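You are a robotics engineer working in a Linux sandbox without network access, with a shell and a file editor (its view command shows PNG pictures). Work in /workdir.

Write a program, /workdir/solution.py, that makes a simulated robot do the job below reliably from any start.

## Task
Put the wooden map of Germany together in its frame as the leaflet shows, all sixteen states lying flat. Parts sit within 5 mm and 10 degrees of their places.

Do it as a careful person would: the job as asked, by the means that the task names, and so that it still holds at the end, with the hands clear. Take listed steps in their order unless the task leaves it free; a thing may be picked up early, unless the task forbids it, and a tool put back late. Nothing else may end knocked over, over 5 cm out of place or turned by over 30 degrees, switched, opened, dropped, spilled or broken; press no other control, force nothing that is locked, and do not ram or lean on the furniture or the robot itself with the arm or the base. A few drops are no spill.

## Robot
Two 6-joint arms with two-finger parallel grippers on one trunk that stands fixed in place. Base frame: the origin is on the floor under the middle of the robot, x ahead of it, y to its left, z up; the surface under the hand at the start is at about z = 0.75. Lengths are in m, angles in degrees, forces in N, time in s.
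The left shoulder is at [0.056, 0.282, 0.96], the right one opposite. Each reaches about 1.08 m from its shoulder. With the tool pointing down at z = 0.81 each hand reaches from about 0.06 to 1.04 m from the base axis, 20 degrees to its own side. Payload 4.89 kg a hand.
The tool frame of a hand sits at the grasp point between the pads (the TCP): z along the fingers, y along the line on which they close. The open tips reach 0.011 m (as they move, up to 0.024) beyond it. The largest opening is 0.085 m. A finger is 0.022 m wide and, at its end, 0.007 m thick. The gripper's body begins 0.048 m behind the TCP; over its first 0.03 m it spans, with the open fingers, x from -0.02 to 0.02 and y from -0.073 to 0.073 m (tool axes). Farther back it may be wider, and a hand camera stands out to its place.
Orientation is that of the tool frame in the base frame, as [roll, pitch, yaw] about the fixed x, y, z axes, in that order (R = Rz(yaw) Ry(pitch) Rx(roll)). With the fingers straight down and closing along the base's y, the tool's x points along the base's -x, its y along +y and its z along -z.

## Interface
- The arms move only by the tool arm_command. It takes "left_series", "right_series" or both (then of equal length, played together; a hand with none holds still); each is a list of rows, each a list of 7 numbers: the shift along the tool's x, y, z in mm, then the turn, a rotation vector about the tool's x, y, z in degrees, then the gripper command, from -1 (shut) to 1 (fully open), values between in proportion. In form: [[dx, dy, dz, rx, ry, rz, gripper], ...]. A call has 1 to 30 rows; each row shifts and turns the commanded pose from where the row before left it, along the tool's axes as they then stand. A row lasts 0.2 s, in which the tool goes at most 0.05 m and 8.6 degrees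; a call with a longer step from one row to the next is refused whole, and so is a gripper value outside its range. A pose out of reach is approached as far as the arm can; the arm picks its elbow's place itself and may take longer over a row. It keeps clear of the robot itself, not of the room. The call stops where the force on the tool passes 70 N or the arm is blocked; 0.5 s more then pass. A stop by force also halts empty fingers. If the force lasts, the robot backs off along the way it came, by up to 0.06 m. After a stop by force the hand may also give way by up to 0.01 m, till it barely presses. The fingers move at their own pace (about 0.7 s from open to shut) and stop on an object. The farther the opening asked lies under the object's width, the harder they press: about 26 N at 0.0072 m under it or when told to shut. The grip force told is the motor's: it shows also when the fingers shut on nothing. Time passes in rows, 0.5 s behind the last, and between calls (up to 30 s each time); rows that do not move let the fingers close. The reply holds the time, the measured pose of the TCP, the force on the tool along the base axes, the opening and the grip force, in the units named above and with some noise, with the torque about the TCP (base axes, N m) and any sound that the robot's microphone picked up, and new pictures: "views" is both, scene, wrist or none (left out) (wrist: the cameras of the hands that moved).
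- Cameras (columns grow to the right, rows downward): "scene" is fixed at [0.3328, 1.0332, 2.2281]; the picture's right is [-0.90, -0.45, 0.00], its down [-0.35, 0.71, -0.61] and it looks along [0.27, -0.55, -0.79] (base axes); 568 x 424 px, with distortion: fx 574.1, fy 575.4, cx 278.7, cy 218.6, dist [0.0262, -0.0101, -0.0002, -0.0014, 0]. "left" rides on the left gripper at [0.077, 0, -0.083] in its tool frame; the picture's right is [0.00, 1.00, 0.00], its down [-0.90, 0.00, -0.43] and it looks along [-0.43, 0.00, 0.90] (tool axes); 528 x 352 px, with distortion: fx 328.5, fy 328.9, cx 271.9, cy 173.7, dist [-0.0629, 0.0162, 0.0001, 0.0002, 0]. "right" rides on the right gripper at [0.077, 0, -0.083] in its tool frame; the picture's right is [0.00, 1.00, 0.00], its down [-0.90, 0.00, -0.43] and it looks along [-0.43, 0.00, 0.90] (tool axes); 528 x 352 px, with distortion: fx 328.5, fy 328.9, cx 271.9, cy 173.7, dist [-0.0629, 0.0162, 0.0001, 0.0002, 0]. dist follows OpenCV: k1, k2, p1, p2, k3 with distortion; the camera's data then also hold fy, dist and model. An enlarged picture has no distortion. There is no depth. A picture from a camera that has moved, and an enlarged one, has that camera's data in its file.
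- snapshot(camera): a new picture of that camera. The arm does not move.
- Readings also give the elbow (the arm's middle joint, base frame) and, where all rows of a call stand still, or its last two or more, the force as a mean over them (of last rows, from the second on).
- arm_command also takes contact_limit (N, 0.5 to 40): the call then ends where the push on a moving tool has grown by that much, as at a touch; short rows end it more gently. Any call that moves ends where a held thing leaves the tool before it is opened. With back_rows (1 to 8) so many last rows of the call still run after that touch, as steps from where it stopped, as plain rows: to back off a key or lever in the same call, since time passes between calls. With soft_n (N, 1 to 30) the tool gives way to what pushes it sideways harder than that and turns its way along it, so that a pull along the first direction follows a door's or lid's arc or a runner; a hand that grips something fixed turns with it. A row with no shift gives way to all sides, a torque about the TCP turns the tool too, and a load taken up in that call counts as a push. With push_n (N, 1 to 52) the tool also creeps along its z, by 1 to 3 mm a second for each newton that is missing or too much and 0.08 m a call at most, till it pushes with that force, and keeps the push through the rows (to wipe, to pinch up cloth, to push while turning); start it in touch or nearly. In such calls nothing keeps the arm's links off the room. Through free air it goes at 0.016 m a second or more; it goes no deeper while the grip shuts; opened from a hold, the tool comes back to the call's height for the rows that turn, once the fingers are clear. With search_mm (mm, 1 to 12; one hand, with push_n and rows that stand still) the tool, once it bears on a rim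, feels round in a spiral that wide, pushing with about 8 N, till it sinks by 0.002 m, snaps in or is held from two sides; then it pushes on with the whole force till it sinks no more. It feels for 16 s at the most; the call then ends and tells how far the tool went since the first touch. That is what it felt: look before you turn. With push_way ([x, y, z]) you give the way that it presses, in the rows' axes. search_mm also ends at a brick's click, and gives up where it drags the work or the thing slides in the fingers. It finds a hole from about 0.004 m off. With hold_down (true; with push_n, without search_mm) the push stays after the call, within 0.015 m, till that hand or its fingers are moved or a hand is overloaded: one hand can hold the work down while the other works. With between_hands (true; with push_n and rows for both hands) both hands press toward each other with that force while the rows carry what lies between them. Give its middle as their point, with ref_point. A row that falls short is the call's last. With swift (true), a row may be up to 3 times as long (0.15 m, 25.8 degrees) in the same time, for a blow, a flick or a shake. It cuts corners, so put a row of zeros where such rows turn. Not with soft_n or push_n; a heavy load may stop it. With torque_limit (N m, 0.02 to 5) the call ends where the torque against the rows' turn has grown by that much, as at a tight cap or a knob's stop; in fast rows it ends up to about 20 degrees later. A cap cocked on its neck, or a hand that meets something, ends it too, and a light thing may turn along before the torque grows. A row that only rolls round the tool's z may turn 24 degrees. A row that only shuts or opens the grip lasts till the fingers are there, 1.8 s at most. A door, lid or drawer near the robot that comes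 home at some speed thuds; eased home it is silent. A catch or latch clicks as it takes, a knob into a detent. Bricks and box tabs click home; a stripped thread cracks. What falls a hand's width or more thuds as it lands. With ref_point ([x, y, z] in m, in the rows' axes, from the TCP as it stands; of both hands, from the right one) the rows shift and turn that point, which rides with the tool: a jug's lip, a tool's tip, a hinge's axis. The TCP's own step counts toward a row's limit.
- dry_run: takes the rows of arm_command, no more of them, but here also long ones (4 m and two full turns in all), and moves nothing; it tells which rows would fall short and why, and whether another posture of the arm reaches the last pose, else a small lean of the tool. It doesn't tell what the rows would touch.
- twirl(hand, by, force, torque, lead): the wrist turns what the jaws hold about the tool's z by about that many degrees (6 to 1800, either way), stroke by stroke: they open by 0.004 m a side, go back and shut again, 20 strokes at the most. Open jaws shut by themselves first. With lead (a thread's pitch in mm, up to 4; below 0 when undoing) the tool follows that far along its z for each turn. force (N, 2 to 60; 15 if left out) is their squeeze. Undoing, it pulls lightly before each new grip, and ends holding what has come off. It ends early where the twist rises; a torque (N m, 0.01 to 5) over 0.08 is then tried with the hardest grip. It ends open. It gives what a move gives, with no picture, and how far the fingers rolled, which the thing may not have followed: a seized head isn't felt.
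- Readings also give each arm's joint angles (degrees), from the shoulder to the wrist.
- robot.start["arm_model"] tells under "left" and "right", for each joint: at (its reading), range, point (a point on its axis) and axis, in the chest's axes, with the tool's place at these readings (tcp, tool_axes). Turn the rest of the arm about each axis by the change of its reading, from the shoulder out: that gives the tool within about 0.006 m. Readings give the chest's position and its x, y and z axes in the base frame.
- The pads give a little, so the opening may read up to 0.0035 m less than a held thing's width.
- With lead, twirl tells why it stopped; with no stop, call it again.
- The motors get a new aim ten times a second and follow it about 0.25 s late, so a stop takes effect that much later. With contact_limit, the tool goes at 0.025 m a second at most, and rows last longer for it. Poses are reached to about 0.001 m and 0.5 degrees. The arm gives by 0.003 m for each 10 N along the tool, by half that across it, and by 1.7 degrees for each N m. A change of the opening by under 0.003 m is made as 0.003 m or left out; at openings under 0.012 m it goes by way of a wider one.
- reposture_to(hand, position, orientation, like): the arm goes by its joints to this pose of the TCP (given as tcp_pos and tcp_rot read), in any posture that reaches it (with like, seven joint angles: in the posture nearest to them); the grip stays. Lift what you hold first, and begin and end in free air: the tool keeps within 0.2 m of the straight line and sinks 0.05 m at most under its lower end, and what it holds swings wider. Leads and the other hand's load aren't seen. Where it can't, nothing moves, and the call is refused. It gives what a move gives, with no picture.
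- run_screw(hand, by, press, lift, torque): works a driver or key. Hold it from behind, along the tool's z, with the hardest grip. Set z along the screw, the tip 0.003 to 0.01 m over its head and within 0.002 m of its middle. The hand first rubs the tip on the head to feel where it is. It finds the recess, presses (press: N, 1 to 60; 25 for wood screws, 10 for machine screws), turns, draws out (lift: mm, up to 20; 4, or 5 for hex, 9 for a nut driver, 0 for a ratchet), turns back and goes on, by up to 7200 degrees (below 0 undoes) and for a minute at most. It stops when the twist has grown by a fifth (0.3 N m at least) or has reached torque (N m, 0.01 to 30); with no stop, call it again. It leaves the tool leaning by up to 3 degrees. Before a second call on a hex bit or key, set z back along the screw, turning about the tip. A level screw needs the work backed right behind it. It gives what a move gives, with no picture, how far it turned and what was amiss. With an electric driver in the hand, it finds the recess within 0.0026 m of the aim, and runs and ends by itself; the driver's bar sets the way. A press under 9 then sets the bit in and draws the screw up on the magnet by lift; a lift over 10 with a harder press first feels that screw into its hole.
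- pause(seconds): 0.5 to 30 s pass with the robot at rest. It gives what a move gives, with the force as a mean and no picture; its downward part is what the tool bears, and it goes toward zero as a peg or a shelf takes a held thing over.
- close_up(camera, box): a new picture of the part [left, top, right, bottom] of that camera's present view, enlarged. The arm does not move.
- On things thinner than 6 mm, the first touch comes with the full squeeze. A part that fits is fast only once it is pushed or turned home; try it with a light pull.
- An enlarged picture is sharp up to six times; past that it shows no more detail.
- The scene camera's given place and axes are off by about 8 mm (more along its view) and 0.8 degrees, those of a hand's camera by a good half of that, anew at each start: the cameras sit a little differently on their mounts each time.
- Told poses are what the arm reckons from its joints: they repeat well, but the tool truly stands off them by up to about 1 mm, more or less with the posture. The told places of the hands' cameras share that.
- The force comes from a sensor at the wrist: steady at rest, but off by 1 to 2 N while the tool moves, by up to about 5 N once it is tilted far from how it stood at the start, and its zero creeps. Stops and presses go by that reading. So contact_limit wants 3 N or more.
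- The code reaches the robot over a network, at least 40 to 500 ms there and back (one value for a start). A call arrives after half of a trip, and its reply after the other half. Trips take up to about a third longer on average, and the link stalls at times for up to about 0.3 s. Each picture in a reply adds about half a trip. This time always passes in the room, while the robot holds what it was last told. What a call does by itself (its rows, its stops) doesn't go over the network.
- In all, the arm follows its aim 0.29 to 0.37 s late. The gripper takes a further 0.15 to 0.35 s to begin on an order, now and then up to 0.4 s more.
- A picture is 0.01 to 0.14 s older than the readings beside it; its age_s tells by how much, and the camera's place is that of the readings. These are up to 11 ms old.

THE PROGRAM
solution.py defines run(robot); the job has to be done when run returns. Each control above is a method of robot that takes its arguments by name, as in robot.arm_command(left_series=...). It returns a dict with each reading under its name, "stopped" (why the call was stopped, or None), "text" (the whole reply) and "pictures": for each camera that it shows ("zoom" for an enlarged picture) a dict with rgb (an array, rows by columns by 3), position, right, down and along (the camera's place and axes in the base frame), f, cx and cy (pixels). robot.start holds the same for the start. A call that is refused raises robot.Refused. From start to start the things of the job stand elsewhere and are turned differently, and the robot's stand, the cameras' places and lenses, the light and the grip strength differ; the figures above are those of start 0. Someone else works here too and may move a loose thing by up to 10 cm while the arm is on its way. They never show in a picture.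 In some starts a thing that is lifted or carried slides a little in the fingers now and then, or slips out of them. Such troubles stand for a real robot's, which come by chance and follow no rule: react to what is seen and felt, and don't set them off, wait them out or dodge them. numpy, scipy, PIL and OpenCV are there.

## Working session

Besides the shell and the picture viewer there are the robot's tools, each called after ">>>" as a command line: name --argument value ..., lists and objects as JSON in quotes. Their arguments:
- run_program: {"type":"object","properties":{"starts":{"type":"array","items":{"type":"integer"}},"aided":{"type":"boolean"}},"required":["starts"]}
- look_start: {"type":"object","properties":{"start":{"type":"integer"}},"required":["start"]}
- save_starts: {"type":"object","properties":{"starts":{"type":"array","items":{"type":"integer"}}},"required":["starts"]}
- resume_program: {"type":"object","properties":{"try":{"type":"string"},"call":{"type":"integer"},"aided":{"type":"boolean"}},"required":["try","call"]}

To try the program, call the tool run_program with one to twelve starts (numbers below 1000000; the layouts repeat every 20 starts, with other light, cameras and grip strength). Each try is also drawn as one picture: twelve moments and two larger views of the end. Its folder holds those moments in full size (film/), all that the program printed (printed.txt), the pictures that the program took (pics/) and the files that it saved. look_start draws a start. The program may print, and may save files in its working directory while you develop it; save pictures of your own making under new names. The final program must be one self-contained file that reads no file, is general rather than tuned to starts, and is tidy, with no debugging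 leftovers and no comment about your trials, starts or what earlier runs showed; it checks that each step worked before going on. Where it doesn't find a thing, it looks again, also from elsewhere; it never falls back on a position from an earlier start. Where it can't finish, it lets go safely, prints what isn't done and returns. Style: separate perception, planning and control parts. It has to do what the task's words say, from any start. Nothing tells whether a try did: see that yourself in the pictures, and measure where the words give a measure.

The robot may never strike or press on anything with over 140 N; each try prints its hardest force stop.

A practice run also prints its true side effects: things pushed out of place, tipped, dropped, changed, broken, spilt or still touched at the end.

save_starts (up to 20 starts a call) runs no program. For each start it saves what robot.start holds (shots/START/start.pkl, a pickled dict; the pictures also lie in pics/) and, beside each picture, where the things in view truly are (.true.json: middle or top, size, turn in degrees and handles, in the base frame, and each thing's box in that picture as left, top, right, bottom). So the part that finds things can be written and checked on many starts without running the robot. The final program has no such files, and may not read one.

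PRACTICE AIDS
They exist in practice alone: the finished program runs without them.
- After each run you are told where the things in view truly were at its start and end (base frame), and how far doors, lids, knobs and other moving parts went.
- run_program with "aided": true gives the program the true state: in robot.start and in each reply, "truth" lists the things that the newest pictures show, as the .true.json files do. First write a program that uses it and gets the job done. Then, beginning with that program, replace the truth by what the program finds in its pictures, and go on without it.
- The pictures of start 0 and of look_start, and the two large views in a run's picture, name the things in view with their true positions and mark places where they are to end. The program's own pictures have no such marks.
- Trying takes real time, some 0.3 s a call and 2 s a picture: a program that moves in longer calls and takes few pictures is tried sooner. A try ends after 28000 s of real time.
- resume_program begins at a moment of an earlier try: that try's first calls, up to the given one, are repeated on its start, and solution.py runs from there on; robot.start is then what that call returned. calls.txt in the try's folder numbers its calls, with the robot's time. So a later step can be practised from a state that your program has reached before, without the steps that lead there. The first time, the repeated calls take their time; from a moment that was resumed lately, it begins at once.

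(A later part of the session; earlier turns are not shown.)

```bash
cd /workdir && cat parts/2_perception.py
```

```text
# ======================================================================================================
# Perception
# ======================================================================================================

def camera_pose(picture):
    """The camera's pose as the robot tells it."""
    axes = np.column_stack([picture["right"], picture["down"], picture["along"]])
    pose = pose_of(np.array(picture["position"]) * 1000)
    pose[:3, :3] = Rotation.from_matrix(axes).as_matrix()
    return pose


def finger_blocks(opening):
    """Boxes in the tool frame that enclose the fingers."""
    blocks = []
    for side in (-1, 1):
        for half_width, inner, outer, back, front in ((11.5, -0.5, 8, -15, 25.5), (12, 5, 15, -25, 15),
                                                      (15, -1, 26, -50, -8), (19, 10, 48, -50, -22)):
            blocks.append(box_corners((-half_width, half_width),
                                      (side * (opening / 2 + inner), side * (opening / 2 + outer)),
                                      (back, front)))
    return blocks


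def knob_block(bottom=PLATE_THICKNESS):
    ring = circle(KNOB_RADIUS + 0.3, 12)
    return np.vstack([at_height(ring, bottom), at_height(ring, PART_HEIGHT)])


class View:
    """An undistorted picture from a hand's camera, with the camera's calibrated pose."""

    def __init__(self, picture, correction, tool, opening):
        self.rgb = np.float32(picture["rgb"])
        self.told_pose = camera_pose(picture)
        self.pose = self.told_pose @ correction
        self.tool = tool
        self.focal = picture["f"]
        self.centre = np.array([picture["cx"], picture["cy"]]) - 0.5
        self.fingers = self.blank()
        for block in finger_blocks(opening):
            self.paint_hull(self.fingers, transform(tool, block))

    def blank(self):
        return np.zeros(self.rgb.shape[:2], np.uint8)

    def project(self, points):
        local = transform(inv(self.pose), points)
        return local[..., :2] / np.maximum(local[..., 2:], 1) * self.focal + self.centre

    def pixels_per_mm(self, point):
        return self.focal / max(transform(inv(self.pose), point)[2], 30)

    def faces(self, body):
        return transform(inv(self.pose), body.pose[:3, 3])[2] > body.shape.radius / 2

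    def paint_hull(self, mask, points):
        pixels = np.clip(self.project(points), -2e4, 2e4)
        cv2.fillConvexPoly(mask, cv2.convexHull(np.int32(np.round(pixels))), 1)

    def paint_plate(self, mask, shape, pose, layers=4):
        for z in np.linspace(shape.top, 0, layers):
            layer = self.blank()
            for polygon, value in [(shape.outline, 1)] + [(hole, 0) for hole in shape.holes]:
                pixels = np.clip(self.project(transform(pose, at_height(polygon, z))), -2e4, 2e4)
                cv2.fillPoly(layer, [np.int32(np.round(pixels))], value)
            mask |= layer

    def sample(self, pixels):
        """The colours at a two-dimensional array of pixel places."""
        return cv2.remap(self.rgb, np.float32(pixels), None, cv2.INTER_LINEAR, borderMode=cv2.BORDER_REPLICATE)

    def shows(self, pixels, covered, margin=0):
        """Which pixels lie in the picture and off the covered area."""
        size = np.array(covered.shape[::-1])
        inside = ((pixels >= margin) & (pixels <= size - 1 - margin)).all(axis=-1)
        whole = np.clip(np.round(pixels), 0, size - 1).astype(int)
        return inside & (covered[whole[..., 1], whole[..., 0]] == 0)


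# ---- Fitting shapes to the edges in a picture ----------------------------------------------------------

class Body:
    """A shape at a supposed pose, with how far that may be off along and about the axes of a pivot (mm, degrees)."""

    def __init__(self, shape, pose, slack, pivot=np.eye(4), parent=None, held=False, sunk=False):
        self.shape = shape
        self.supposed = pose       # relative to the parent, if there is one
        self.local = pose
        self.slack = np.array(slack, float)
        self.pivot = pivot         # in the shape's coordinates
        self.parent = parent
        self.held = held
        self.sunk = sunk           # lies in the frame, so that the foot of its wall is hidden
        self.swell = 0.0           # blur and glow move all edges in or out by a fraction of a pixel
        self.seen = 0              # the number of its edge dots in view
        self.support = 0.0         # the share of those that lie on an edge in the picture

    @property
    def pose(self):
        return self.parent.pose @ self.local if self.parent else self.local

    def agrees(self, support=0.6, seen=25):
        return self.seen >= seen and self.support >= support


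def widened(mask, pixels):
    size = 2 * int(round(pixels)) + 1
    return cv2.dilate(mask, cv2.getStructuringElement(cv2.MORPH_ELLIPSE, (size, size)))


class Cover:
    """What hides what: the fingers hide all, a held part all else, knobs the plates, plates the frame."""

    def __init__(self, view, bodies):
        held, knobs, plates, tops = (view.blank() for _ in range(4))
        for body in bodies:
            if body.shape is not FRAME and view.faces(body):
                view.paint_hull(knobs, transform(body.pose, knob_block()))
                view.paint_plate(held if body.held else plates, body.shape, body.pose)
                view.paint_plate(tops, body.shape, body.pose, layers=1)
        self.view = view
        self.of_knobs = widened(view.fingers, 3)
        self.of_plates = self.of_knobs | widened(knobs | held, 2)
        self.of_rim = self.of_plates | widened(tops, 2)
        self.of_lines = self.of_plates | widened(plates, 4)

    def over(self, body, kind):
        if body.shape is FRAME:
            return self.of_lines if kind == LINE else self.of_rim
        if kind == KNOB:
            return self.of_knobs
        if body.held:
            knob = self.view.blank()
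            self.view.paint_hull(knob, transform(body.pose, knob_block()))
            return self.of_knobs | widened(knob, 2)
        return self.of_plates


class EdgeMatch:
    """A body's visible edge dots, each paired with the best edge in the picture across it."""

    def __init__(self, view, body, cover, reach):
        shape, pose = body.shape, body.pose
        pixels = view.project(transform(pose, shape.points))
        tangents = np.cross(shape.outward, (0, 0, 1))
        along = view.project(transform(pose, shape.points + 0.1 * tangents)) - pixels
        along /= np.maximum(norm(along, axis=1), 1e-9)[:, None]
        across = np.c_[-along[:, 1], along[:, 0]]
        off_face = view.project(transform(pose, shape.points + 0.1 * shape.outward)) - pixels
        across *= np.sign((across * off_face).sum(axis=1))[:, None]
        wall_ends = shape.points + np.outer(shape.wall, (0, 0, 1))
        wall = ((view.project(transform(pose, wall_ends)) - pixels) * across).sum(axis=1)

        visible = np.zeros(len(pixels), bool)
        for kind in np.unique(shape.kind):
            chosen = shape.kind == kind
            visible[chosen] = view.shows(pixels[chosen], cover.over(body, kind), margin=4)
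        visible &= (shape.kind != FOOT) | ((wall < -3) & (not body.sunk))
        visible &= (shape.kind != KNOB) | (wall < 1)
        self.body, self.view = body, view
        self.points, self.kind = shape.points[visible], shape.kind[visible]
        self.across, self.wall = across[visible], wall[visible]
        self.scale = view.pixels_per_mm(transform(pose, self.points.mean(axis=0))) if visible.any() else 1.0
        self.reach = max(1.5, reach * self.scale)
        self.targets, self.weights = pixels[visible], np.zeros(visible.sum())
        self.pixels = self.targets
        if visible.any():
            self.search(along[visible])

    def search(self, along):
        """Moves each target to the likeliest edge: a dark line, or where the face's own colour ends."""
        extent = 2 * int(np.ceil(self.reach + 4))
        offsets = np.arange(-extent, extent + 1) / 2
        grid = self.targets[:, None] + offsets[None, :, None] * self.across[:, None]
        profiles = sum(self.view.sample(grid + side * along[:, None]) for side in (-1.2, 0, 1.2)) / 3
        smooth = ndimage.gaussian_filter1d(profiles, 1.5, axis=1)
        level = norm(smooth, axis=2).max(axis=1, keepdims=True) + 30
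        slope = np.gradient(smooth, axis=1) * 2
        strength = norm(slope, axis=2) / level
        is_line = self.kind == LINE
        curve = np.gradient(slope[is_line].sum(axis=2), axis=1) * 2
        strength[is_line] = np.maximum(curve, 0) / level[is_line] / np.sqrt(3)

        face = smooth[:, :4].mean(axis=1, keepdims=True)
        unlike_face = norm(np.roll(smooth, 5, axis=1) - face, axis=2) / (norm(face, axis=2) + 30)
        first = np.where((self.kind == BRINK)[:, None], 0.15 + np.exp(-(unlike_face / 0.15) ** 2), 1)
        peaks = ((strength >= np.roll(strength, 1, axis=1)) & (strength > np.roll(strength, -1, axis=1))
                 & (np.abs(offsets) <= self.reach) & (strength > 0.012))
        score = peaks * first * strength / (strength + 0.06) * np.exp(-0.7 * (offsets / self.reach) ** 2)

        rows, best = np.arange(len(score)), np.clip(score.argmax(axis=1), 1, len(offsets) - 2)
        before, peak, after = (strength[rows, best + k] for k in (-1, 0, 1))
        fraction = np.clip(0.5 * (before - after) / np.minimum(before - 2 * peak + after, -1e-9), -1, 1)
        self.targets = self.targets + (offsets[best] + fraction / 2)[:, None] * self.across
        self.weights = (score.max(axis=1) > 0) * (peak / (peak + 0.03)) ** 2
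        self.weights *= np.where((self.wall > 0.2) & (self.wall < 2.5), 0.4, 1)

    def best_shift(self, span):
        """The level shift of the body, by up to span (mm), that lays all its dots on edges at once."""
        steps = np.arange(-span, span + 0.01, max(0.25, 0.7 / self.scale))
        shifts = at_height(box_corners(steps, steps), 0)
        middle = transform(self.body.pose, self.points.mean(axis=0))
        moves = self.view.project(middle + shifts) - self.view.project(middle)
        half = max(1.0, 0.25 * self.scale) * self.across
        inner, outer = (np.log(self.view.sample(self.pixels + side * half + moves[:, None]) + 20) for side in (-1, 1))
        contrast = norm(outer - inner, axis=2)
        score = (contrast / (contrast + 0.2)).mean(axis=1) - 0.04 * (norm(shifts, axis=1) / span) ** 2
        return shifts[score.argmax()]

    def misses(self):
        """How far, in pixels, each edge in the picture lies outside its dot."""
        pixels = self.view.project(transform(self.body.pose, self.points))
        return ((self.targets - pixels) * self.across).sum(axis=1) - self.body.swell * (self.kind != LINE)

    def slopes(self, pose):
        """How far each dot moves across its edge per step along and about the axes of a pose."""
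        points = transform(self.body.pose, self.points)
        x, y, z = transform(inv(self.view.pose), points).T
        du, dv = self.across.T
        in_camera = np.c_[du, dv, -(du * x + dv * y) / z] * (self.view.focal / z)[:, None]
        pull = in_camera @ self.view.pose[:3, :3].T @ pose[:3, :3]
        return np.c_[pull, np.radians(np.cross(transform(inv(pose), points), pull))]

    def on_edge(self):
        return (self.weights > 0.03) & (np.abs(self.misses()) < max(0.8, 0.25 * self.scale))


def adjust(bodies, matches):
    """One robust Gauss-Newton step for the poses of all bodies."""
    swell_slack = 0.2
    first = {id(body): 7 * index for index, body in enumerate(bodies)}
    normal, pull = np.zeros((7 * len(bodies),) * 2), np.zeros(7 * len(bodies))
    for body in bodies:
        own = first[id(body)] + np.arange(7)
        off = np.r_[step_of(inv(body.supposed @ body.pivot) @ body.local @ body.pivot), body.swell]
        stiffness = 1 / np.r_[body.slack, swell_slack] ** 2
        normal[own, own] += stiffness
        pull[own] -= stiffness * off
    for match in matches:
        body, misses = match.body, match.misses()
        columns = list(first[id(body)] + np.arange(7))
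        slopes = np.c_[match.slopes(body.pose @ body.pivot), match.kind != LINE]
        if body.parent:
            columns += list(first[id(body.parent)] + np.arange(6))
            slopes = np.c_[slopes, match.slopes(body.parent.pose)]
        edge_noise = np.hypot(0.5, 0.2 * match.scale)
        weights = match.weights / (1 + (misses / (match.reach / 3)) ** 2) ** 2 / edge_noise ** 2
        normal[np.ix_(columns, columns)] += slopes.T @ (slopes * weights[:, None])
        pull[columns] += slopes.T @ (weights * misses)
    steps = np.linalg.solve(normal, pull).reshape(-1, 7)
    for body, step in zip(bodies, steps):
        body.local = stepped(body.local @ body.pivot, step[:6]) @ inv(body.pivot)
        body.swell += step[6]


def snap(view, body, span, others=()):
    """Shifts a body to where it best meets the edges, as the start for a fit."""
    match = EdgeMatch(view, body, Cover(view, [body, *others]), 0)
    if len(match.points) > 10:
        body.local = shifted(body.local, match.best_shift(span))


def fit(views, bodies, reaches=(2.5, 1.5, 0.8, 0.4), others=()):
    """Moves the bodies onto the edges in the views, looking less far (mm) for edges in each round."""
    for reach in reaches:
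        covers = [Cover(view, [*bodies, *others]) for view in views]
        matches = [EdgeMatch(cover.view, body, cover, reach) for cover in covers for body in bodies]
        for _ in range(4):
            adjust(bodies, matches)
    for body in bodies:
        own = [match for match in matches if match.body is body]
        on_edge = np.concatenate([match.on_edge() for match in own])
        of_knob = on_edge[np.concatenate([match.kind == KNOB for match in own])]
        body.seen, body.support = len(on_edge), on_edge.sum() / max(len(on_edge), 1)
        if len(of_knob) > 8:
            body.support = min(body.support, of_knob.mean() + 0.2)


def fit_part(views, body, span=0.0, others=()):
    """Fits one part that may be off by up to span (mm) from where it is supposed to be."""
    if span:
        snap(views[-1], body, span, others)
    fit(views, [body], (0.9, 0.6, 0.4) if body.shape.is_small else (1.5 + span / 2, 1.5, 0.8, 0.4), others)
    return body


def pinch_of(in_hand):
    """Where the pads hold a knob, in the part's coordinates: z along the knob, y the way they close."""
    return flat_pose(z=PINCH_HEIGHT, yaw=np.degrees(np.arctan2(-in_hand[1, 0], in_hand[1, 1])))


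def squared(in_hand):
    """A part's pose in the tool frame, with the knob flat between the pads."""
    pinch = pinch_of(in_hand)
    return in_hand @ pinch @ pose_of(turn=(np.degrees(np.arcsin(in_hand[1, 2])), 0, 0)) @ inv(pinch)


def locate_held(views, shape, tool, in_hand):
    """The part in the fingers: where it is supposed to be, or else where it has slid and swung to."""
    slack = np.array((0.7, 0.7, 0.3, 0.3, 0.7, 3) if shape.is_small else (1.5, 1.0, 1, 0.3, 2, 3))
    supposed, pinch = tool @ squared(in_hand), pinch_of(in_hand)
    best = fit_part(views, Body(shape, supposed, slack, pinch, held=True))
    if best.agrees(support=0.8):
        return best
    expected, merit = max(best.seen, 1), best.support
    for slide, swing in product((0, 2.5, 5, 8), (0, -7, 7, -15, 15, -25, 25)):
        moved = supposed @ pinch @ pose_of((0, 0, -slide), (0, swing, 0)) @ inv(pinch)
        body = fit_part(views, Body(shape, moved, slack * (2, 1, 2, 1, 2, 2), pinch, held=True), span=3)
        rival = body.support * min(1.0, body.seen / expected) - 0.05 - 0.02 * norm((body.pose - moved)[:3, 3])
        if body.agrees() and rival > merit:
            best, merit = body, rival
    return best


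# ---- Searching a picture for a shape -------------------------------------------------------------------

def colour_likeness(rgb, colour):
    """From 1 to 0: how well colours pass for a paint, under light of unknown strength and a slight cast."""
    ratio = np.log(rgb + 12) - np.log(colour + 12)
    brightness = ratio.mean(axis=-1)
    tint = norm(ratio - brightness[..., None], axis=-1)
    vividness = np.std(np.log(colour + 12))
    return np.exp(-(tint / (0.17 + 0.55 * vividness)) ** 2 - (brightness / 0.75) ** 2)


class Overhead:
    """A view redrawn as if seen from straight above, true to scale at one height."""
    DIRECTIONS = 8

    def __init__(self, view, low, high, z, cell):
        self.low, self.cell = low, cell
        xs, ys = (np.arange(a, b, cell / 2) - cell / 4 for a, b in zip(low, high))
        fine = np.stack(np.broadcast_arrays(xs[None, :len(xs) // 2 * 2], ys[:len(ys) // 2 * 2, None], z), -1)
        pixels = view.project(fine)
        rgb = view.sample(pixels)
        self.rgb = cv2.resize(rgb, None, fx=0.5, fy=0.5, interpolation=cv2.INTER_AREA)
        self.shown = view.shows(pixels[::2, ::2], widened(view.fingers, 3), margin=1)
        self.edges = self.edge_maps(rgb)

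    def edge_maps(self, fine_rgb):
        """For each direction of an edge's normal, from 0 to 1: how clearly such an edge passes by."""
        smooth = np.log(cv2.GaussianBlur(fine_rgb, (0, 0), 1.0) + 20)
        dx, dy = (cv2.Sobel(smooth, cv2.CV_32F, *order) / 4 for order in ((1, 0), (0, 1)))
        cosine, sine = (dx * dx - dy * dy).sum(axis=2), (2 * dx * dy).sum(axis=2)
        power = np.hypot(cosine, sine) + 1e-9
        strength = power / (power + 0.12 ** 2)
        maps = []
        for angle in 2 * np.pi * np.arange(self.DIRECTIONS) / self.DIRECTIONS:
            aligned = np.maximum((cosine * np.cos(angle) + sine * np.sin(angle)) / power, 0)
            spread = cv2.dilate(np.float32(strength * aligned ** 2), np.ones((3, 3), np.uint8))
            coarse = cv2.resize(spread, None, fx=0.5, fy=0.5, interpolation=cv2.INTER_AREA)
            maps.append(np.where(self.shown, coarse, 0.25))
        return np.float32(maps)

    def likeness(self, colour):
        return np.float32(np.where(self.shown, colour_likeness(self.rgb, np.array(colour, float)), 0.3))

    def mean_around(self, values, radius):
        size = 2 * int(radius / self.cell) + 1
        return cv2.blur(values * self.shown, (size, size))

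    def place_of(self, cells):
        rows, columns = np.divmod(cells, self.shown.shape[1])
        return self.low + np.c_[columns, rows] * self.cell

    def gather(self, maps, cells, offsets, layers=0):
        """For each cell, the mean of the maps at some offsets (mm) from it."""
        height, width = self.shown.shape
        columns, rows = np.round(offsets / self.cell).astype(int).T
        index = cells[:, None] + (layers * height * width + rows * width + columns)
        return maps.take(index, mode="wrap").mean(axis=1)

    def edge_score(self, cells, points, normals):
        angles = np.arctan2(normals[:, 1], normals[:, 0])
        layers = np.round(angles / np.pi * self.DIRECTIONS).astype(int) % self.DIRECTIONS
        return self.gather(self.edges, cells, points, layers)


class Search:
    """Finds likely poses of shapes that lie flat, in one view, on a surface at about a known height."""

    def __init__(self, view, surface, cell=1.5, distance=480):
        height, width = view.fingers.shape
        rays = np.c_[(box_corners((0, width), (0, height)) - view.centre) / view.focal, np.ones(4)]
        rays = rays @ view.pose[:3, :3].T
        eye = view.pose[:3, 3]
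        spread = rays[:, :2] * ((eye[2] - surface) / np.maximum(-rays[:, 2], 0.05))[:, None]
        spread = np.clip(spread, -distance, distance)
        low, high = eye[:2] + spread.min(axis=0) - 60, eye[:2] + spread.max(axis=0) + 60
        self.view, self.surface = view, surface
        self.plates = Overhead(view, low, high, surface + PLATE_THICKNESS, cell)
        self.knobs = Overhead(view, low, high, surface + PART_HEIGHT - 1, cell)

    def promising_cells(self, shape, paint):
        """Cells worth a closer look, and what the top of a knob at each of them counts."""
        plates, knobs = self.plates, self.knobs
        if shape is FRAME:
            promise = plates.mean_around(paint, 140)
            return np.flatnonzero(promise > 0.7 * promise.max()), 0
        top = knobs.likeness(shape.colour if shape.is_peg else KNOB_COLOUR)
        promising = knobs.mean_around(top, 4.5) > 0.15
        if not shape.is_small:
            promising &= plates.mean_around(paint, 16) > 0.25
        cells = np.flatnonzero(promising)
        knob_score = (knobs.edge_score(cells, *round_edge(KNOB_RADIUS, 16))
                      + knobs.gather(top, cells, circle(4.2, 8)))
        return cells, knob_score * (0.7 if shape.is_small else 0.15)

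    def poses(self, shape, allowed=None, count=3):
        """The likeliest poses, best first; allowed tells for an array of places which may be taken."""
        plates = self.plates
        paint = plates.likeness(shape.colour)
        cells, knob_score = self.promising_cells(shape, paint)
        knob_score = knob_score + np.zeros(len(cells))
        if allowed is not None:
            kept = allowed(plates.place_of(cells))
            cells, knob_score = cells[kept], knob_score[kept]
        if shape is not FRAME:
            kept = np.argsort(-knob_score)[:1200]
            cells, knob_score = cells[kept], knob_score[kept]
        if len(cells) == 0:
            return []
        dots = np.flatnonzero(shape.kind == BRINK)
        dots = dots[::max(1, len(dots) // (120 if shape is FRAME else 50))]
        turns = 1 if shape.is_peg else int(2 * np.pi * shape.radius / (1.8 * plates.cell))
        best, best_yaw = np.full(len(cells), -1.0), np.zeros(len(cells))
        for yaw in np.arange(turns) * 360 / turns:
            turn = flat_pose(yaw=yaw)[:2, :2].T
            points, normals = shape.points[dots, :2] @ turn, shape.outward[dots, :2] @ turn
            score = (plates.edge_score(cells, points, normals)
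                     + 0.6 * plates.gather(paint, cells, (points - 1.3 * plates.cell * normals)[::2])
                     - 0.3 * plates.gather(paint, cells, (points + 2.5 * plates.cell * normals)[::2]))
            best_yaw = np.where(score > best, yaw, best_yaw)
            best = np.maximum(score, best)
        best += knob_score

        places, found = plates.place_of(cells), []
        z = self.surface + PLATE_THICKNESS - shape.top
        while len(found) < count and best.max() > 0.55:
            top = best.argmax()
            found.append(flat_pose(*places[top], z, best_yaw[top]))
            best[norm(places - places[top], axis=1) < 5] = -1
        return found


def face_colour(view, body):
    """The colour that the view shows where the body's paint should be."""
    shape = body.shape
    if shape.is_peg:
        points = np.vstack([at_height(circle(4.8, 24), PART_HEIGHT), at_height(circle(7.6, 24), shape.top)])
    else:
        points = (shape.points - 2.0 * shape.outward)[shape.kind == BRINK]
    pixels = view.project(transform(body.pose, points))
    pixels = pixels[view.shows(pixels, view.fingers)]
    return np.median(view.sample(pixels[None])[0], axis=0) if len(pixels) else np.zeros(3)


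def knob_colour(view, body):
    pixels = view.project(transform(body.pose, at_height(circle(3.0, 12), PART_HEIGHT)))
    return np.median(view.sample(pixels[None])[0], axis=0)


def credibility(view, body):
    """From 0 to 1: how well the edges and colours in a view bear out a fitted part."""
    shape = body.shape
    colours = colour_likeness(face_colour(view, body), shape.colour)
    if shape.is_small and not shape.is_peg:
        colours = min(colours, colour_likeness(knob_colour(view, body), np.array(KNOB_COLOUR, float)))
    in_view = min(1.0, body.seen / ((0.25 if shape.is_peg else 0.45) * len(shape.points)))
    return body.support * in_view * min(1.0, colours / 0.35)


LYING_SLACK = (5, 5, 2.5, 0.5, 0.5, 6)


def locate_lying(view, shape, pose):
    """A part that lies near a pose. A small one shows its distance poorly, so it is put on the nearest surface."""
    body = fit_part([view], Body(shape, pose, LYING_SLACK), span=5)
    surface = min(SURFACES, key=lambda z: abs(z - body.pose[2, 3]))
    if shape.is_small and lean_of(body.pose) < 2:
        ray = body.pose[:3, 3] - view.pose[:3, 3]
        place = body.pose[:3, 3] + ray * (surface - body.pose[2, 3]) / ray[2]
        body = fit_part([view], Body(shape, flat_pose(*place, yaw_of(body.pose)), (2, 2, 0.3, 0.2, 0.2, 6)))
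    return body


def locate_tilted(view, name, pose):
    """A part that has come to rest on something, and seems to lie near a pose."""
    shape = WITH_KNOB[name]
    middle = pose_of((*shape.outline.mean(axis=0), PLATE_THICKNESS))
    eye, centre = view.pose[:3, 3], (pose @ middle)[:3, 3]
    guesses = [pose]
    for lean, bearing in product((9, 20, 33), np.radians(range(0, 360, 45))):
        turn = lean * np.array([np.cos(bearing), np.sin(bearing), 0])
        guess = pose_of(centre, turn) @ flat_pose(yaw=yaw_of(pose)) @ inv(middle)
        lift = SURFACES[1] - lowest_of(shape, guess)
        guesses.append(shifted(guess, (eye - centre) * lift / (eye - centre)[2]))
    bodies = [Body(shape, guess, (8, 8, 8, 8, 8, 12), middle) for guess in guesses]
    for body in bodies:
        snap(view, body, 5)
        fit([view], [body], reaches=np.array([4, 3, 2, 1.5, 0.8, 0.4]).clip(max=1.2 if shape.is_small else 4))
    return max(bodies, key=lambda body: credibility(view, body))


def find_part(search, shape, allowed):
    """The ways in which the part may lie in a searched view, each with its credibility, best first."""
    found = []
    for pose in search.poses(shape, allowed):
        body = Body(shape, pose, LYING_SLACK)
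        fit([search.view], [body])
        belief = credibility(search.view, body)
        if belief > 0.85:
            return [(body, belief)]
        if belief > (0.5 if shape.is_small else 0.6):
            found.append((body, belief))
    return sorted(found, key=lambda pair: -pair[1])


def find_frame(view, parts_in_frame=()):
    """The frame, wherever it lies in the view, or None."""
    search = Search(view, TABLE_HEIGHT + FRAME_SIZE[2] - PLATE_THICKNESS, cell=4.0)
    for pose in search.poses(FRAME):
        frame = Body(FRAME, pose, (8, 8, 8, 1, 1, 2))
        covering = [Body(PARTS[name], PARTS[name].home, np.ones(6), parent=frame) for name in parts_in_frame]
        fit([view], [frame], reaches=(9, 7, 5, 3, 2, 1, 0.5), others=covering)
        if frame.agrees(seen=250):
            return frame
    return None


def calibrate(sightings, frame_guess):
    """The correction to a camera's told pose, and the frame's pose, that explain views of the frame.

    Each sighting is the camera's told pose and the frame's pose as seen from the camera.
    """
    level = flat_pose(*frame_guess[:2, 3], TABLE_HEIGHT + FRAME_SIZE[2], yaw_of(frame_guess))
    arm_error = np.array([0.5, 0.5, 0.5, 0.12, 0.12, 0.12])
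    slack = np.array([7, 7, 7, 1, 1, 1, 50, 50, 1.5, 0.1, 0.1, 10])

    def misses(x):
        correction, frame = stepped(np.eye(4), x[:6]), stepped(level, x[6:])
        each = [step_of(inv(told @ correction) @ frame @ inv(seen)) / arm_error for told, seen in sightings]
        return np.concatenate([*each, x / slack])

    x = least_squares(misses, np.zeros(12), loss="soft_l1", f_scale=2).x
    return stepped(np.eye(4), x[:6]), stepped(level, x[6:])
```

```bash
cd /workdir && cat parts/3_planning.py parts/4_control.py
```

```text
# ======================================================================================================
# Planning
# ======================================================================================================

CARRY_HEIGHT = 46.0      # of a carried part's underside over the table: clear of the knobs of the others
LOOK_HEIGHT = 48.0       # of the hand over its grasp, while it looks at the part
TIP_CLEARANCE = 3.0      # between the fingertips and the plate
APPROACH_OPENING = 26.0
RELEASE_OPENING = 21.0
HEADINGS = range(-180, 180, 10)
TILTS = (0, -6, 6, -12, 12, -18, 18, -24, 24)
STEEP_TILTS = (-30, 30, -36, 36, -42, 42)    # only to fetch what lies far off


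def downward(heading, tilt=0.0):
    """A tool that points down. At heading 0 its camera is on the robot's side; a tilt lifts the camera."""
    return flat_pose(yaw=heading) @ POINTING_DOWN @ pose_of(turn=(0, tilt, 0))


def heading_of(tool):
    return np.degrees(np.arctan2(-tool[0, 1], tool[1, 1]))


class Reach:
    """Which tool poses an arm can take, from the robot's own model of it."""
    SPARE = 12.0         # the arm is never stretched closer than this to its full length
    TWIST = 168.0        # nor the last joint turned farther than this

    def __init__(self, start, side):
        model = start["arm_model"][side]
        chest = pose_of(np.array(start["chest position"]) * 1000)
        chest[:3, :3] = np.array(start["chest axes"]).T
        points = transform(chest, np.array(model["point"]) * 1000)
        tcp = transform(chest, np.array(model["tcp"]) * 1000)
        axes = np.array(model["axis"]) @ chest[:3, :3].T
        self.base = points[0]
        self.length = sum(norm(np.cross(points[b] - points[a], axes[1])) for a, b in ((1, 3), (3, 4)))
        self.wrist_link = norm(np.cross(points[5] - tcp, axes[6]))
        self.hand = norm(np.cross(points[5] - tcp, axes[5]))
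        self.sideways = (tcp - self.base) @ axes[1]

    def posture(self, tool):
        """The arm's unused length, and the bearing in which it points."""
        wrist = tool[:3, 3] - self.hand * tool[:3, 2] - self.base
        bearing = np.arctan2(wrist[1], wrist[0]) - np.arcsin(np.clip(self.sideways / norm(wrist[:2]), -1, 1))
        across = np.array([-np.sin(bearing), np.cos(bearing), 0])
        outward = np.cross(tool[:3, 2], across)
        span = norm(np.cross(wrist - self.wrist_link * outward / norm(outward), across))
        return self.length - span, np.degrees(bearing)

    def heading(self, tool):
        """The tool's heading, counted the way round that the last joint can turn."""
        bearing = self.posture(tool)[1]
        return bearing + wrap(heading_of(tool) - bearing)

    def strain(self, tool):
        """A cost that grows toward the arm's limits; infinite beyond them."""
        spare, bearing = self.posture(tool)
        twist = abs(wrap(heading_of(tool) - bearing))
        if spare < self.SPARE or twist > self.TWIST:
            return np.inf
        return (max(0.0, 45 - spare) / 15) ** 2 + (twist / 130) ** 4

    def within(self, tool):
        """The pose, drawn toward the arm's base as far as needed to be in reach."""
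        inward = np.r_[(self.base - tool[:3, 3])[:2], 0]
        for _ in range(20):
            missing = self.SPARE - self.posture(tool)[0]
            if missing <= 0:
                break
            tool = shifted(tool, (missing + 0.5) * inward / norm(inward))
        return tool

    def line(self, start, goal):
        """Poses from one to another: straight, but for staying in reach and in the last joint's range."""
        first, last = self.heading(start), self.heading(goal)
        upright = flat_pose(yaw=-first) @ start
        leaning = step_of(inv(upright) @ flat_pose(yaw=-last) @ goal)[3:]
        shift = goal[:3, 3] - start[:3, 3]
        count = int(max(norm(shift) / 40, (abs(last - first) + norm(leaning)) / 8)) + 1
        poses = []
        for share in np.arange(1, count) / count:
            pose = flat_pose(yaw=first + share * (last - first)) @ upright @ pose_of(turn=share * leaning)
            pose[:3, 3] = start[:3, 3] + share * shift
            poses.append(self.within(pose))
        return [*poses, goal]


def route(reach, start, goal, frame=None):
    """Poses from start to goal that climb first, sink last, and stay in front of the leaflet."""
    height = max(start[2, 3], goal[2, 3])
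    ends = [reach.within(raised(pose, height - pose[2, 3])) for pose in (start, goal)]
    corners = [start, ends[0]]
    if frame is not None and norm((goal - start)[:2, 3]) > 100:
        for end in ends:
            behind = transform(inv(frame), end[:3, 3])[1] - (FRAME_SIZE[1] / 2 - 25)
            corners.append(shifted(end, -max(behind, 0) * frame[:3, 1]))
    corners += [ends[1], goal]
    poses, last = [], start
    for index, corner in enumerate(corners[1:], start=2):
        if index == len(corners) or np.abs(step_of(inv(last) @ corner)).max() > 4:
            poses += reach.line(last, corner)
            last = corner
    return poses


def viewpoint(reach, camera_in_tool, target, distance, heading=0.0, tilt=0.0):
    """A tool pose from which the camera looks at a point, or as near to that as the arm reaches."""
    tool = downward(heading, tilt)
    return reach.within(shifted(tool, target - transform(tool @ camera_in_tool, (0, 0, distance))))


def grasp_of(heading, tilt):
    """The tool's pose in a part's coordinates, with the pads on the knob."""
    overlap, tool = 5.0, downward(heading, tilt)
    height = (PLATE_THICKNESS + TIP_CLEARANCE + overlap * np.cos(np.radians(tilt))
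              + FINGER_HALF_WIDTH * abs(np.sin(np.radians(tilt))))
    return flat_pose(z=height) @ tool @ pose_of((0, 0, overlap - FINGER_TIP))


def crowding(tool, knobs, opening):
    """A cost for fingers that come close to the knobs of other parts; infinite where they would touch."""
    if len(knobs) == 0:
        return 0.0
    extent = (FINGER_HALF_WIDTH, opening / 2 + FINGER_THICKNESS + 3)
    beside = np.abs(transform(inv(tool), knobs)[:, :2]) - extent
    clearance = norm(np.maximum(beside, 0), axis=1).min() - KNOB_RADIUS
    return np.inf if clearance < 1 else (max(0.0, 7 - clearance) / 3) ** 2


def overhang(tool, camera_in_tool, frame):
    """A cost for a camera that sticks out to the back of the table, where tall things stand."""
    hand, camera = transform(inv(frame), [tool[:3, 3], (tool @ camera_in_tool)[:3, 3]])[:, 1]
    beyond = camera - max(FRAME_SIZE[1] / 2, hand - 25)
    return np.inf if beyond > 25 else (max(0.0, beyond + 15) / 25) ** 2


def askew(tool, camera_in_tool):
    """A cost for a tool that follows a tilted knob: one finger is lower than the other, or the camera low."""
    roll = np.degrees(np.arcsin(tool[2, 1]))
    camera_height = (tool @ camera_in_tool - tool)[2, 3]
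    return np.inf if camera_height < 0 else (roll / 4) ** 2 + (max(0.0, 40 - camera_height) / 10) ** 2


def hidden_share(view, shape, grasp):
    """How much of a held part's outline the hand's camera would not see."""
    pixels = view.project(transform(view.tool @ inv(grasp), shape.points[shape.kind == BRINK]))
    return 1 - view.shows(pixels, view.fingers, margin=4).mean()


@dataclass
class Transfer:
    """A way for one hand to bring a part from where it lies to a place."""
    cost: float
    grasp: np.ndarray
    place: np.ndarray


def plan_transfer(reach, view, shape, lying, places, tilts, knobs, frame, tried_headings):
    """The best grasp that serves both where the part lies and at one of the places, or None."""
    camera_in_tool = inv(view.tool) @ view.pose

    def cost_at(tool, opening):
        return (max(reach.strain(tool), reach.strain(raised(tool, LOOK_HEIGHT)))
                + crowding(tool, knobs, opening) + overhang(tool, camera_in_tool, frame))

    best = None
    for tilt, heading in product(tilts, HEADINGS):
        grasp = grasp_of(heading, tilt)
        cost = (tilt / 10) ** 2 + 4 * hidden_share(view, shape, grasp)
        if best and cost >= best.cost:
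            continue
        taking = lying @ grasp
        cost += cost_at(taking, APPROACH_OPENING) + askew(taking, camera_in_tool)
        cost += sum(2 * np.exp(-(wrap(heading_of(taking) - tried) / 35) ** 2) for tried in tried_headings)
        for place in places:
            if cost < (best.cost if best else np.inf):
                total = cost + cost_at(place @ grasp, RELEASE_OPENING)
                if total < (best.cost if best else np.inf):
                    best = Transfer(total, grasp, place)
    return best


def fitting_place(shape, seated, yaw=0.0):
    """The part's place in the map that leaves the widest gaps to the rim and to its neighbours as they lie."""
    home = shape.home @ flat_pose(yaw=yaw)
    on_outline = shape.kind == BRINK
    points = transform(home, shape.points[on_outline])
    outward = shape.outward[on_outline] @ home[:3, :3].T
    narrowing = np.zeros(len(points))
    for name, pose in seated.items():
        other = PARTS[name]
        if not other.is_peg:
            facing = depth_in(other.outline + other.home[:2, 3], (points + 2.5 * outward)[:, :2]) > 0
            moved = transform(pose @ inv(other.home), points) - points
            narrowing[facing] = -(moved * outward).sum(axis=1)[facing]
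    turning = 0 if shape.is_peg else np.cross(points - home[:3, 3], outward)[:, 2] / shape.radius
    slopes = np.c_[outward[:, :2], turning + np.zeros(len(points))]

    def tightness(step):
        return np.logaddexp.reduce((narrowing + slopes @ step) / 0.12) * 0.12 + 0.1 * step @ step

    x, y, turn = minimize(tightness, np.zeros(3)).x
    return shifted(home @ flat_pose(yaw=np.degrees(turn / shape.radius)), (x, y, 0))


def stopovers(shape, clearings, towards, count=24):
    """Poses, nearest to a point first, at which a part lies wholly within flat areas that are known to be free.

    Each clearing is a shape and the pose at which there is room for it.
    """
    areas = [(transform(pose, at_height(other.outline, 0))[:, :2], pose[2, 3]) for other, pose in clearings]
    spots = [shifted(pose, (x, y, 0)) for _, pose in clearings for x, y in product((-20, 0, 20), repeat=2)]
    spots.sort(key=lambda spot: norm((spot[:3, 3] - towards)[:2]))
    rim = at_height(grown(shape.outline, 3), 0)
    found = []
    for spot, yaw in product(spots, range(0, 360, 30)):
        pose = flat_pose(*spot[:3, 3], yaw)
        corners = transform(pose, rim)[:, :2]
        depths = [depth_in(area, corners) for area, z in areas if abs(z - pose[2, 3]) < 2]
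        if np.max(depths, axis=0).min() > -1.5:
            found.append(pose)
        if len(found) == count:
            break
    return found


# ======================================================================================================
# Control
# ======================================================================================================

FULL_OPENING = 85.0
TOUCH_FORCE = 4.0
GIVE = 0.3               # of the arm, in mm for each newton


class Interrupted(Exception):
    """A move did not get where it was meant to."""


class Arm:
    """One arm with its gripper and camera."""

    def __init__(self, robot, side):
        self.robot, self.side = robot, side
        self.reach = Reach(robot.start, side)
        self.read(robot.start)
        self.aim = self.pose           # the commanded pose, which the rows of a call start from
        self.jaws = FULL_OPENING       # the commanded opening
        self.lens = robot.start["pictures"][side]
        self.mount = inv(self.pose) @ camera_pose(self.lens)
        self.correction = np.eye(4)    # from the camera's told pose to its true one

    def read(self, reply):
        self.pose = pose_of(np.array(reply[f"{self.side}_tcp_pos"]) * 1000)
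        self.pose[:3, :3] = Rotation.from_euler("xyz", reply[f"{self.side}_tcp_rot"], degrees=True).as_matrix()
        self.force = np.array(reply[f"{self.side}_force"])
        self.opening = reply[f"{self.side}_opening"] * 1000

    @property
    def camera_in_tool(self):
        return self.mount @ self.correction

    @property
    def gripping_view(self):
        """A view that tells what the camera can see past the fingers while they hold a knob."""
        return View(self.lens, self.correction, camera_pose(self.lens) @ inv(self.mount), 2 * KNOB_RADIUS)

    @property
    def holds_knob(self):
        return self.jaws == 0 and abs(self.opening - 2 * KNOB_RADIUS) < 4.5

    def command(self, steps, **options):
        grip = 2 * self.jaws / FULL_OPENING - 1
        rows = [[*map(float, step), grip] for step in steps]
        try:
            reply = self.robot.arm_command(**{f"{self.side}_series": rows}, **options)
        except self.robot.Refused as refusal:
            raise Interrupted(f"a move was refused: {refusal}") from refusal
        self.read(reply)
        if reply["stopped"]:
            self.aim = self.pose
            raise Interrupted(reply["stopped"])

    def follow(self, poses, stride=45.0, rest=2, **options):
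        """Commands the tool through the poses and lets it come to rest."""
        steps = []
        for start, goal in zip([self.aim, *poses], poses):
            whole = step_of(inv(start) @ goal)
            count = int(max(norm(whole[:3]) / stride, norm(whole[3:]) / 8.4)) + 1
            between = [stepped(start, whole * index / count) for index in range(count + 1)]
            steps += [step_of(inv(a) @ b) for a, b in zip(between, between[1:])]
        steps += [np.zeros(6)] * rest
        for first in range(0, len(steps), 30):
            self.command(steps[first:first + 30], **options)
        self.aim = poses[-1] if poses else self.aim

    def move(self, poses, stride=45.0):
        """A move through free air, after which the reckoned aim is brought into line with the reading."""
        self.follow(poses, stride)
        if norm((self.pose - self.aim)[:3, 3]) > 2:
            self.aim = self.pose
            self.follow(poses[-1:], stride=10)
        if norm((self.pose - self.aim)[:3, 3]) > 5:
            self.aim = self.pose
            raise Interrupted("the arm fell short")
        self.aim = stepped(self.aim, 0.25 * step_of(inv(self.aim) @ self.pose))

    def travel(self, goal, frame=None):
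        self.move(route(self.reach, self.aim, goal, frame))

    def rise(self, height):
        self.move([self.reach.within(raised(self.aim, height))], stride=12)

    def set_jaws(self, opening):
        if opening != self.jaws:
            self.jaws = opening
            self.follow([], rest=3)

    def align(self, goal, point):
        """Brings a point under the tool exactly over its goal. What is finer than the arm's steps is done by leaning."""
        self.follow([goal], stride=8)
        for _ in range(4):
            reached = transform(self.pose, point)
            miss = (transform(goal, point) - reached) * (1, 1, 0)
            lever = reached - self.pose[:3, 3]
            lean = np.degrees(np.cross(lever, miss)) / (lever @ lever)
            if norm(miss) < 0.25:
                break
            if norm(miss) > 0.7:
                self.follow([shifted(self.aim, miss)])
            else:
                self.follow([self.aim @ pose_of(turn=lean @ self.aim[:3, :3])])

    def sink(self, depth, stride, force=TOUCH_FORCE):
        """Goes straight down until the tool bears on something with a force, by depth at the most."""
        start = self.aim
        try:
            self.follow([raised(start, -depth)], stride, contact_limit=force)
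        except Interrupted:
            if norm((self.pose - start)[:2, 3]) < 3:
                self.aim = raised(start, (self.pose - start)[2, 3])

    def press(self, force):
        """Pushes a peg down its hole as far as the force takes it."""
        self.sink(PLATE_THICKNESS + GIVE * force + 2, stride=1.0, force=force)

    def look(self, point=None, radius=0.0):
        """The camera's whole view, or the part of it round a point."""
        height, width = self.lens["rgb"].shape[:2]
        low, size = np.zeros(2), np.array([width, height], float)
        if point is not None:
            x, y, z = transform(inv(self.pose @ self.camera_in_tool), point)
            scale = self.lens["f"] / max(z, 30)
            middle = np.array([self.lens["cx"], self.lens["cy"]]) + scale * np.array([x, y])
            part = size * np.clip(2 * radius * scale / height, 1 / 6, 1)
            low, size = np.clip(middle - part / 2, 0, size - part), part
        reply = self.robot.close_up(camera=self.side, box=[int(edge) for edge in (*low, *(low + size))])
        return View(reply["pictures"]["zoom"], self.correction, self.pose, self.opening)
```

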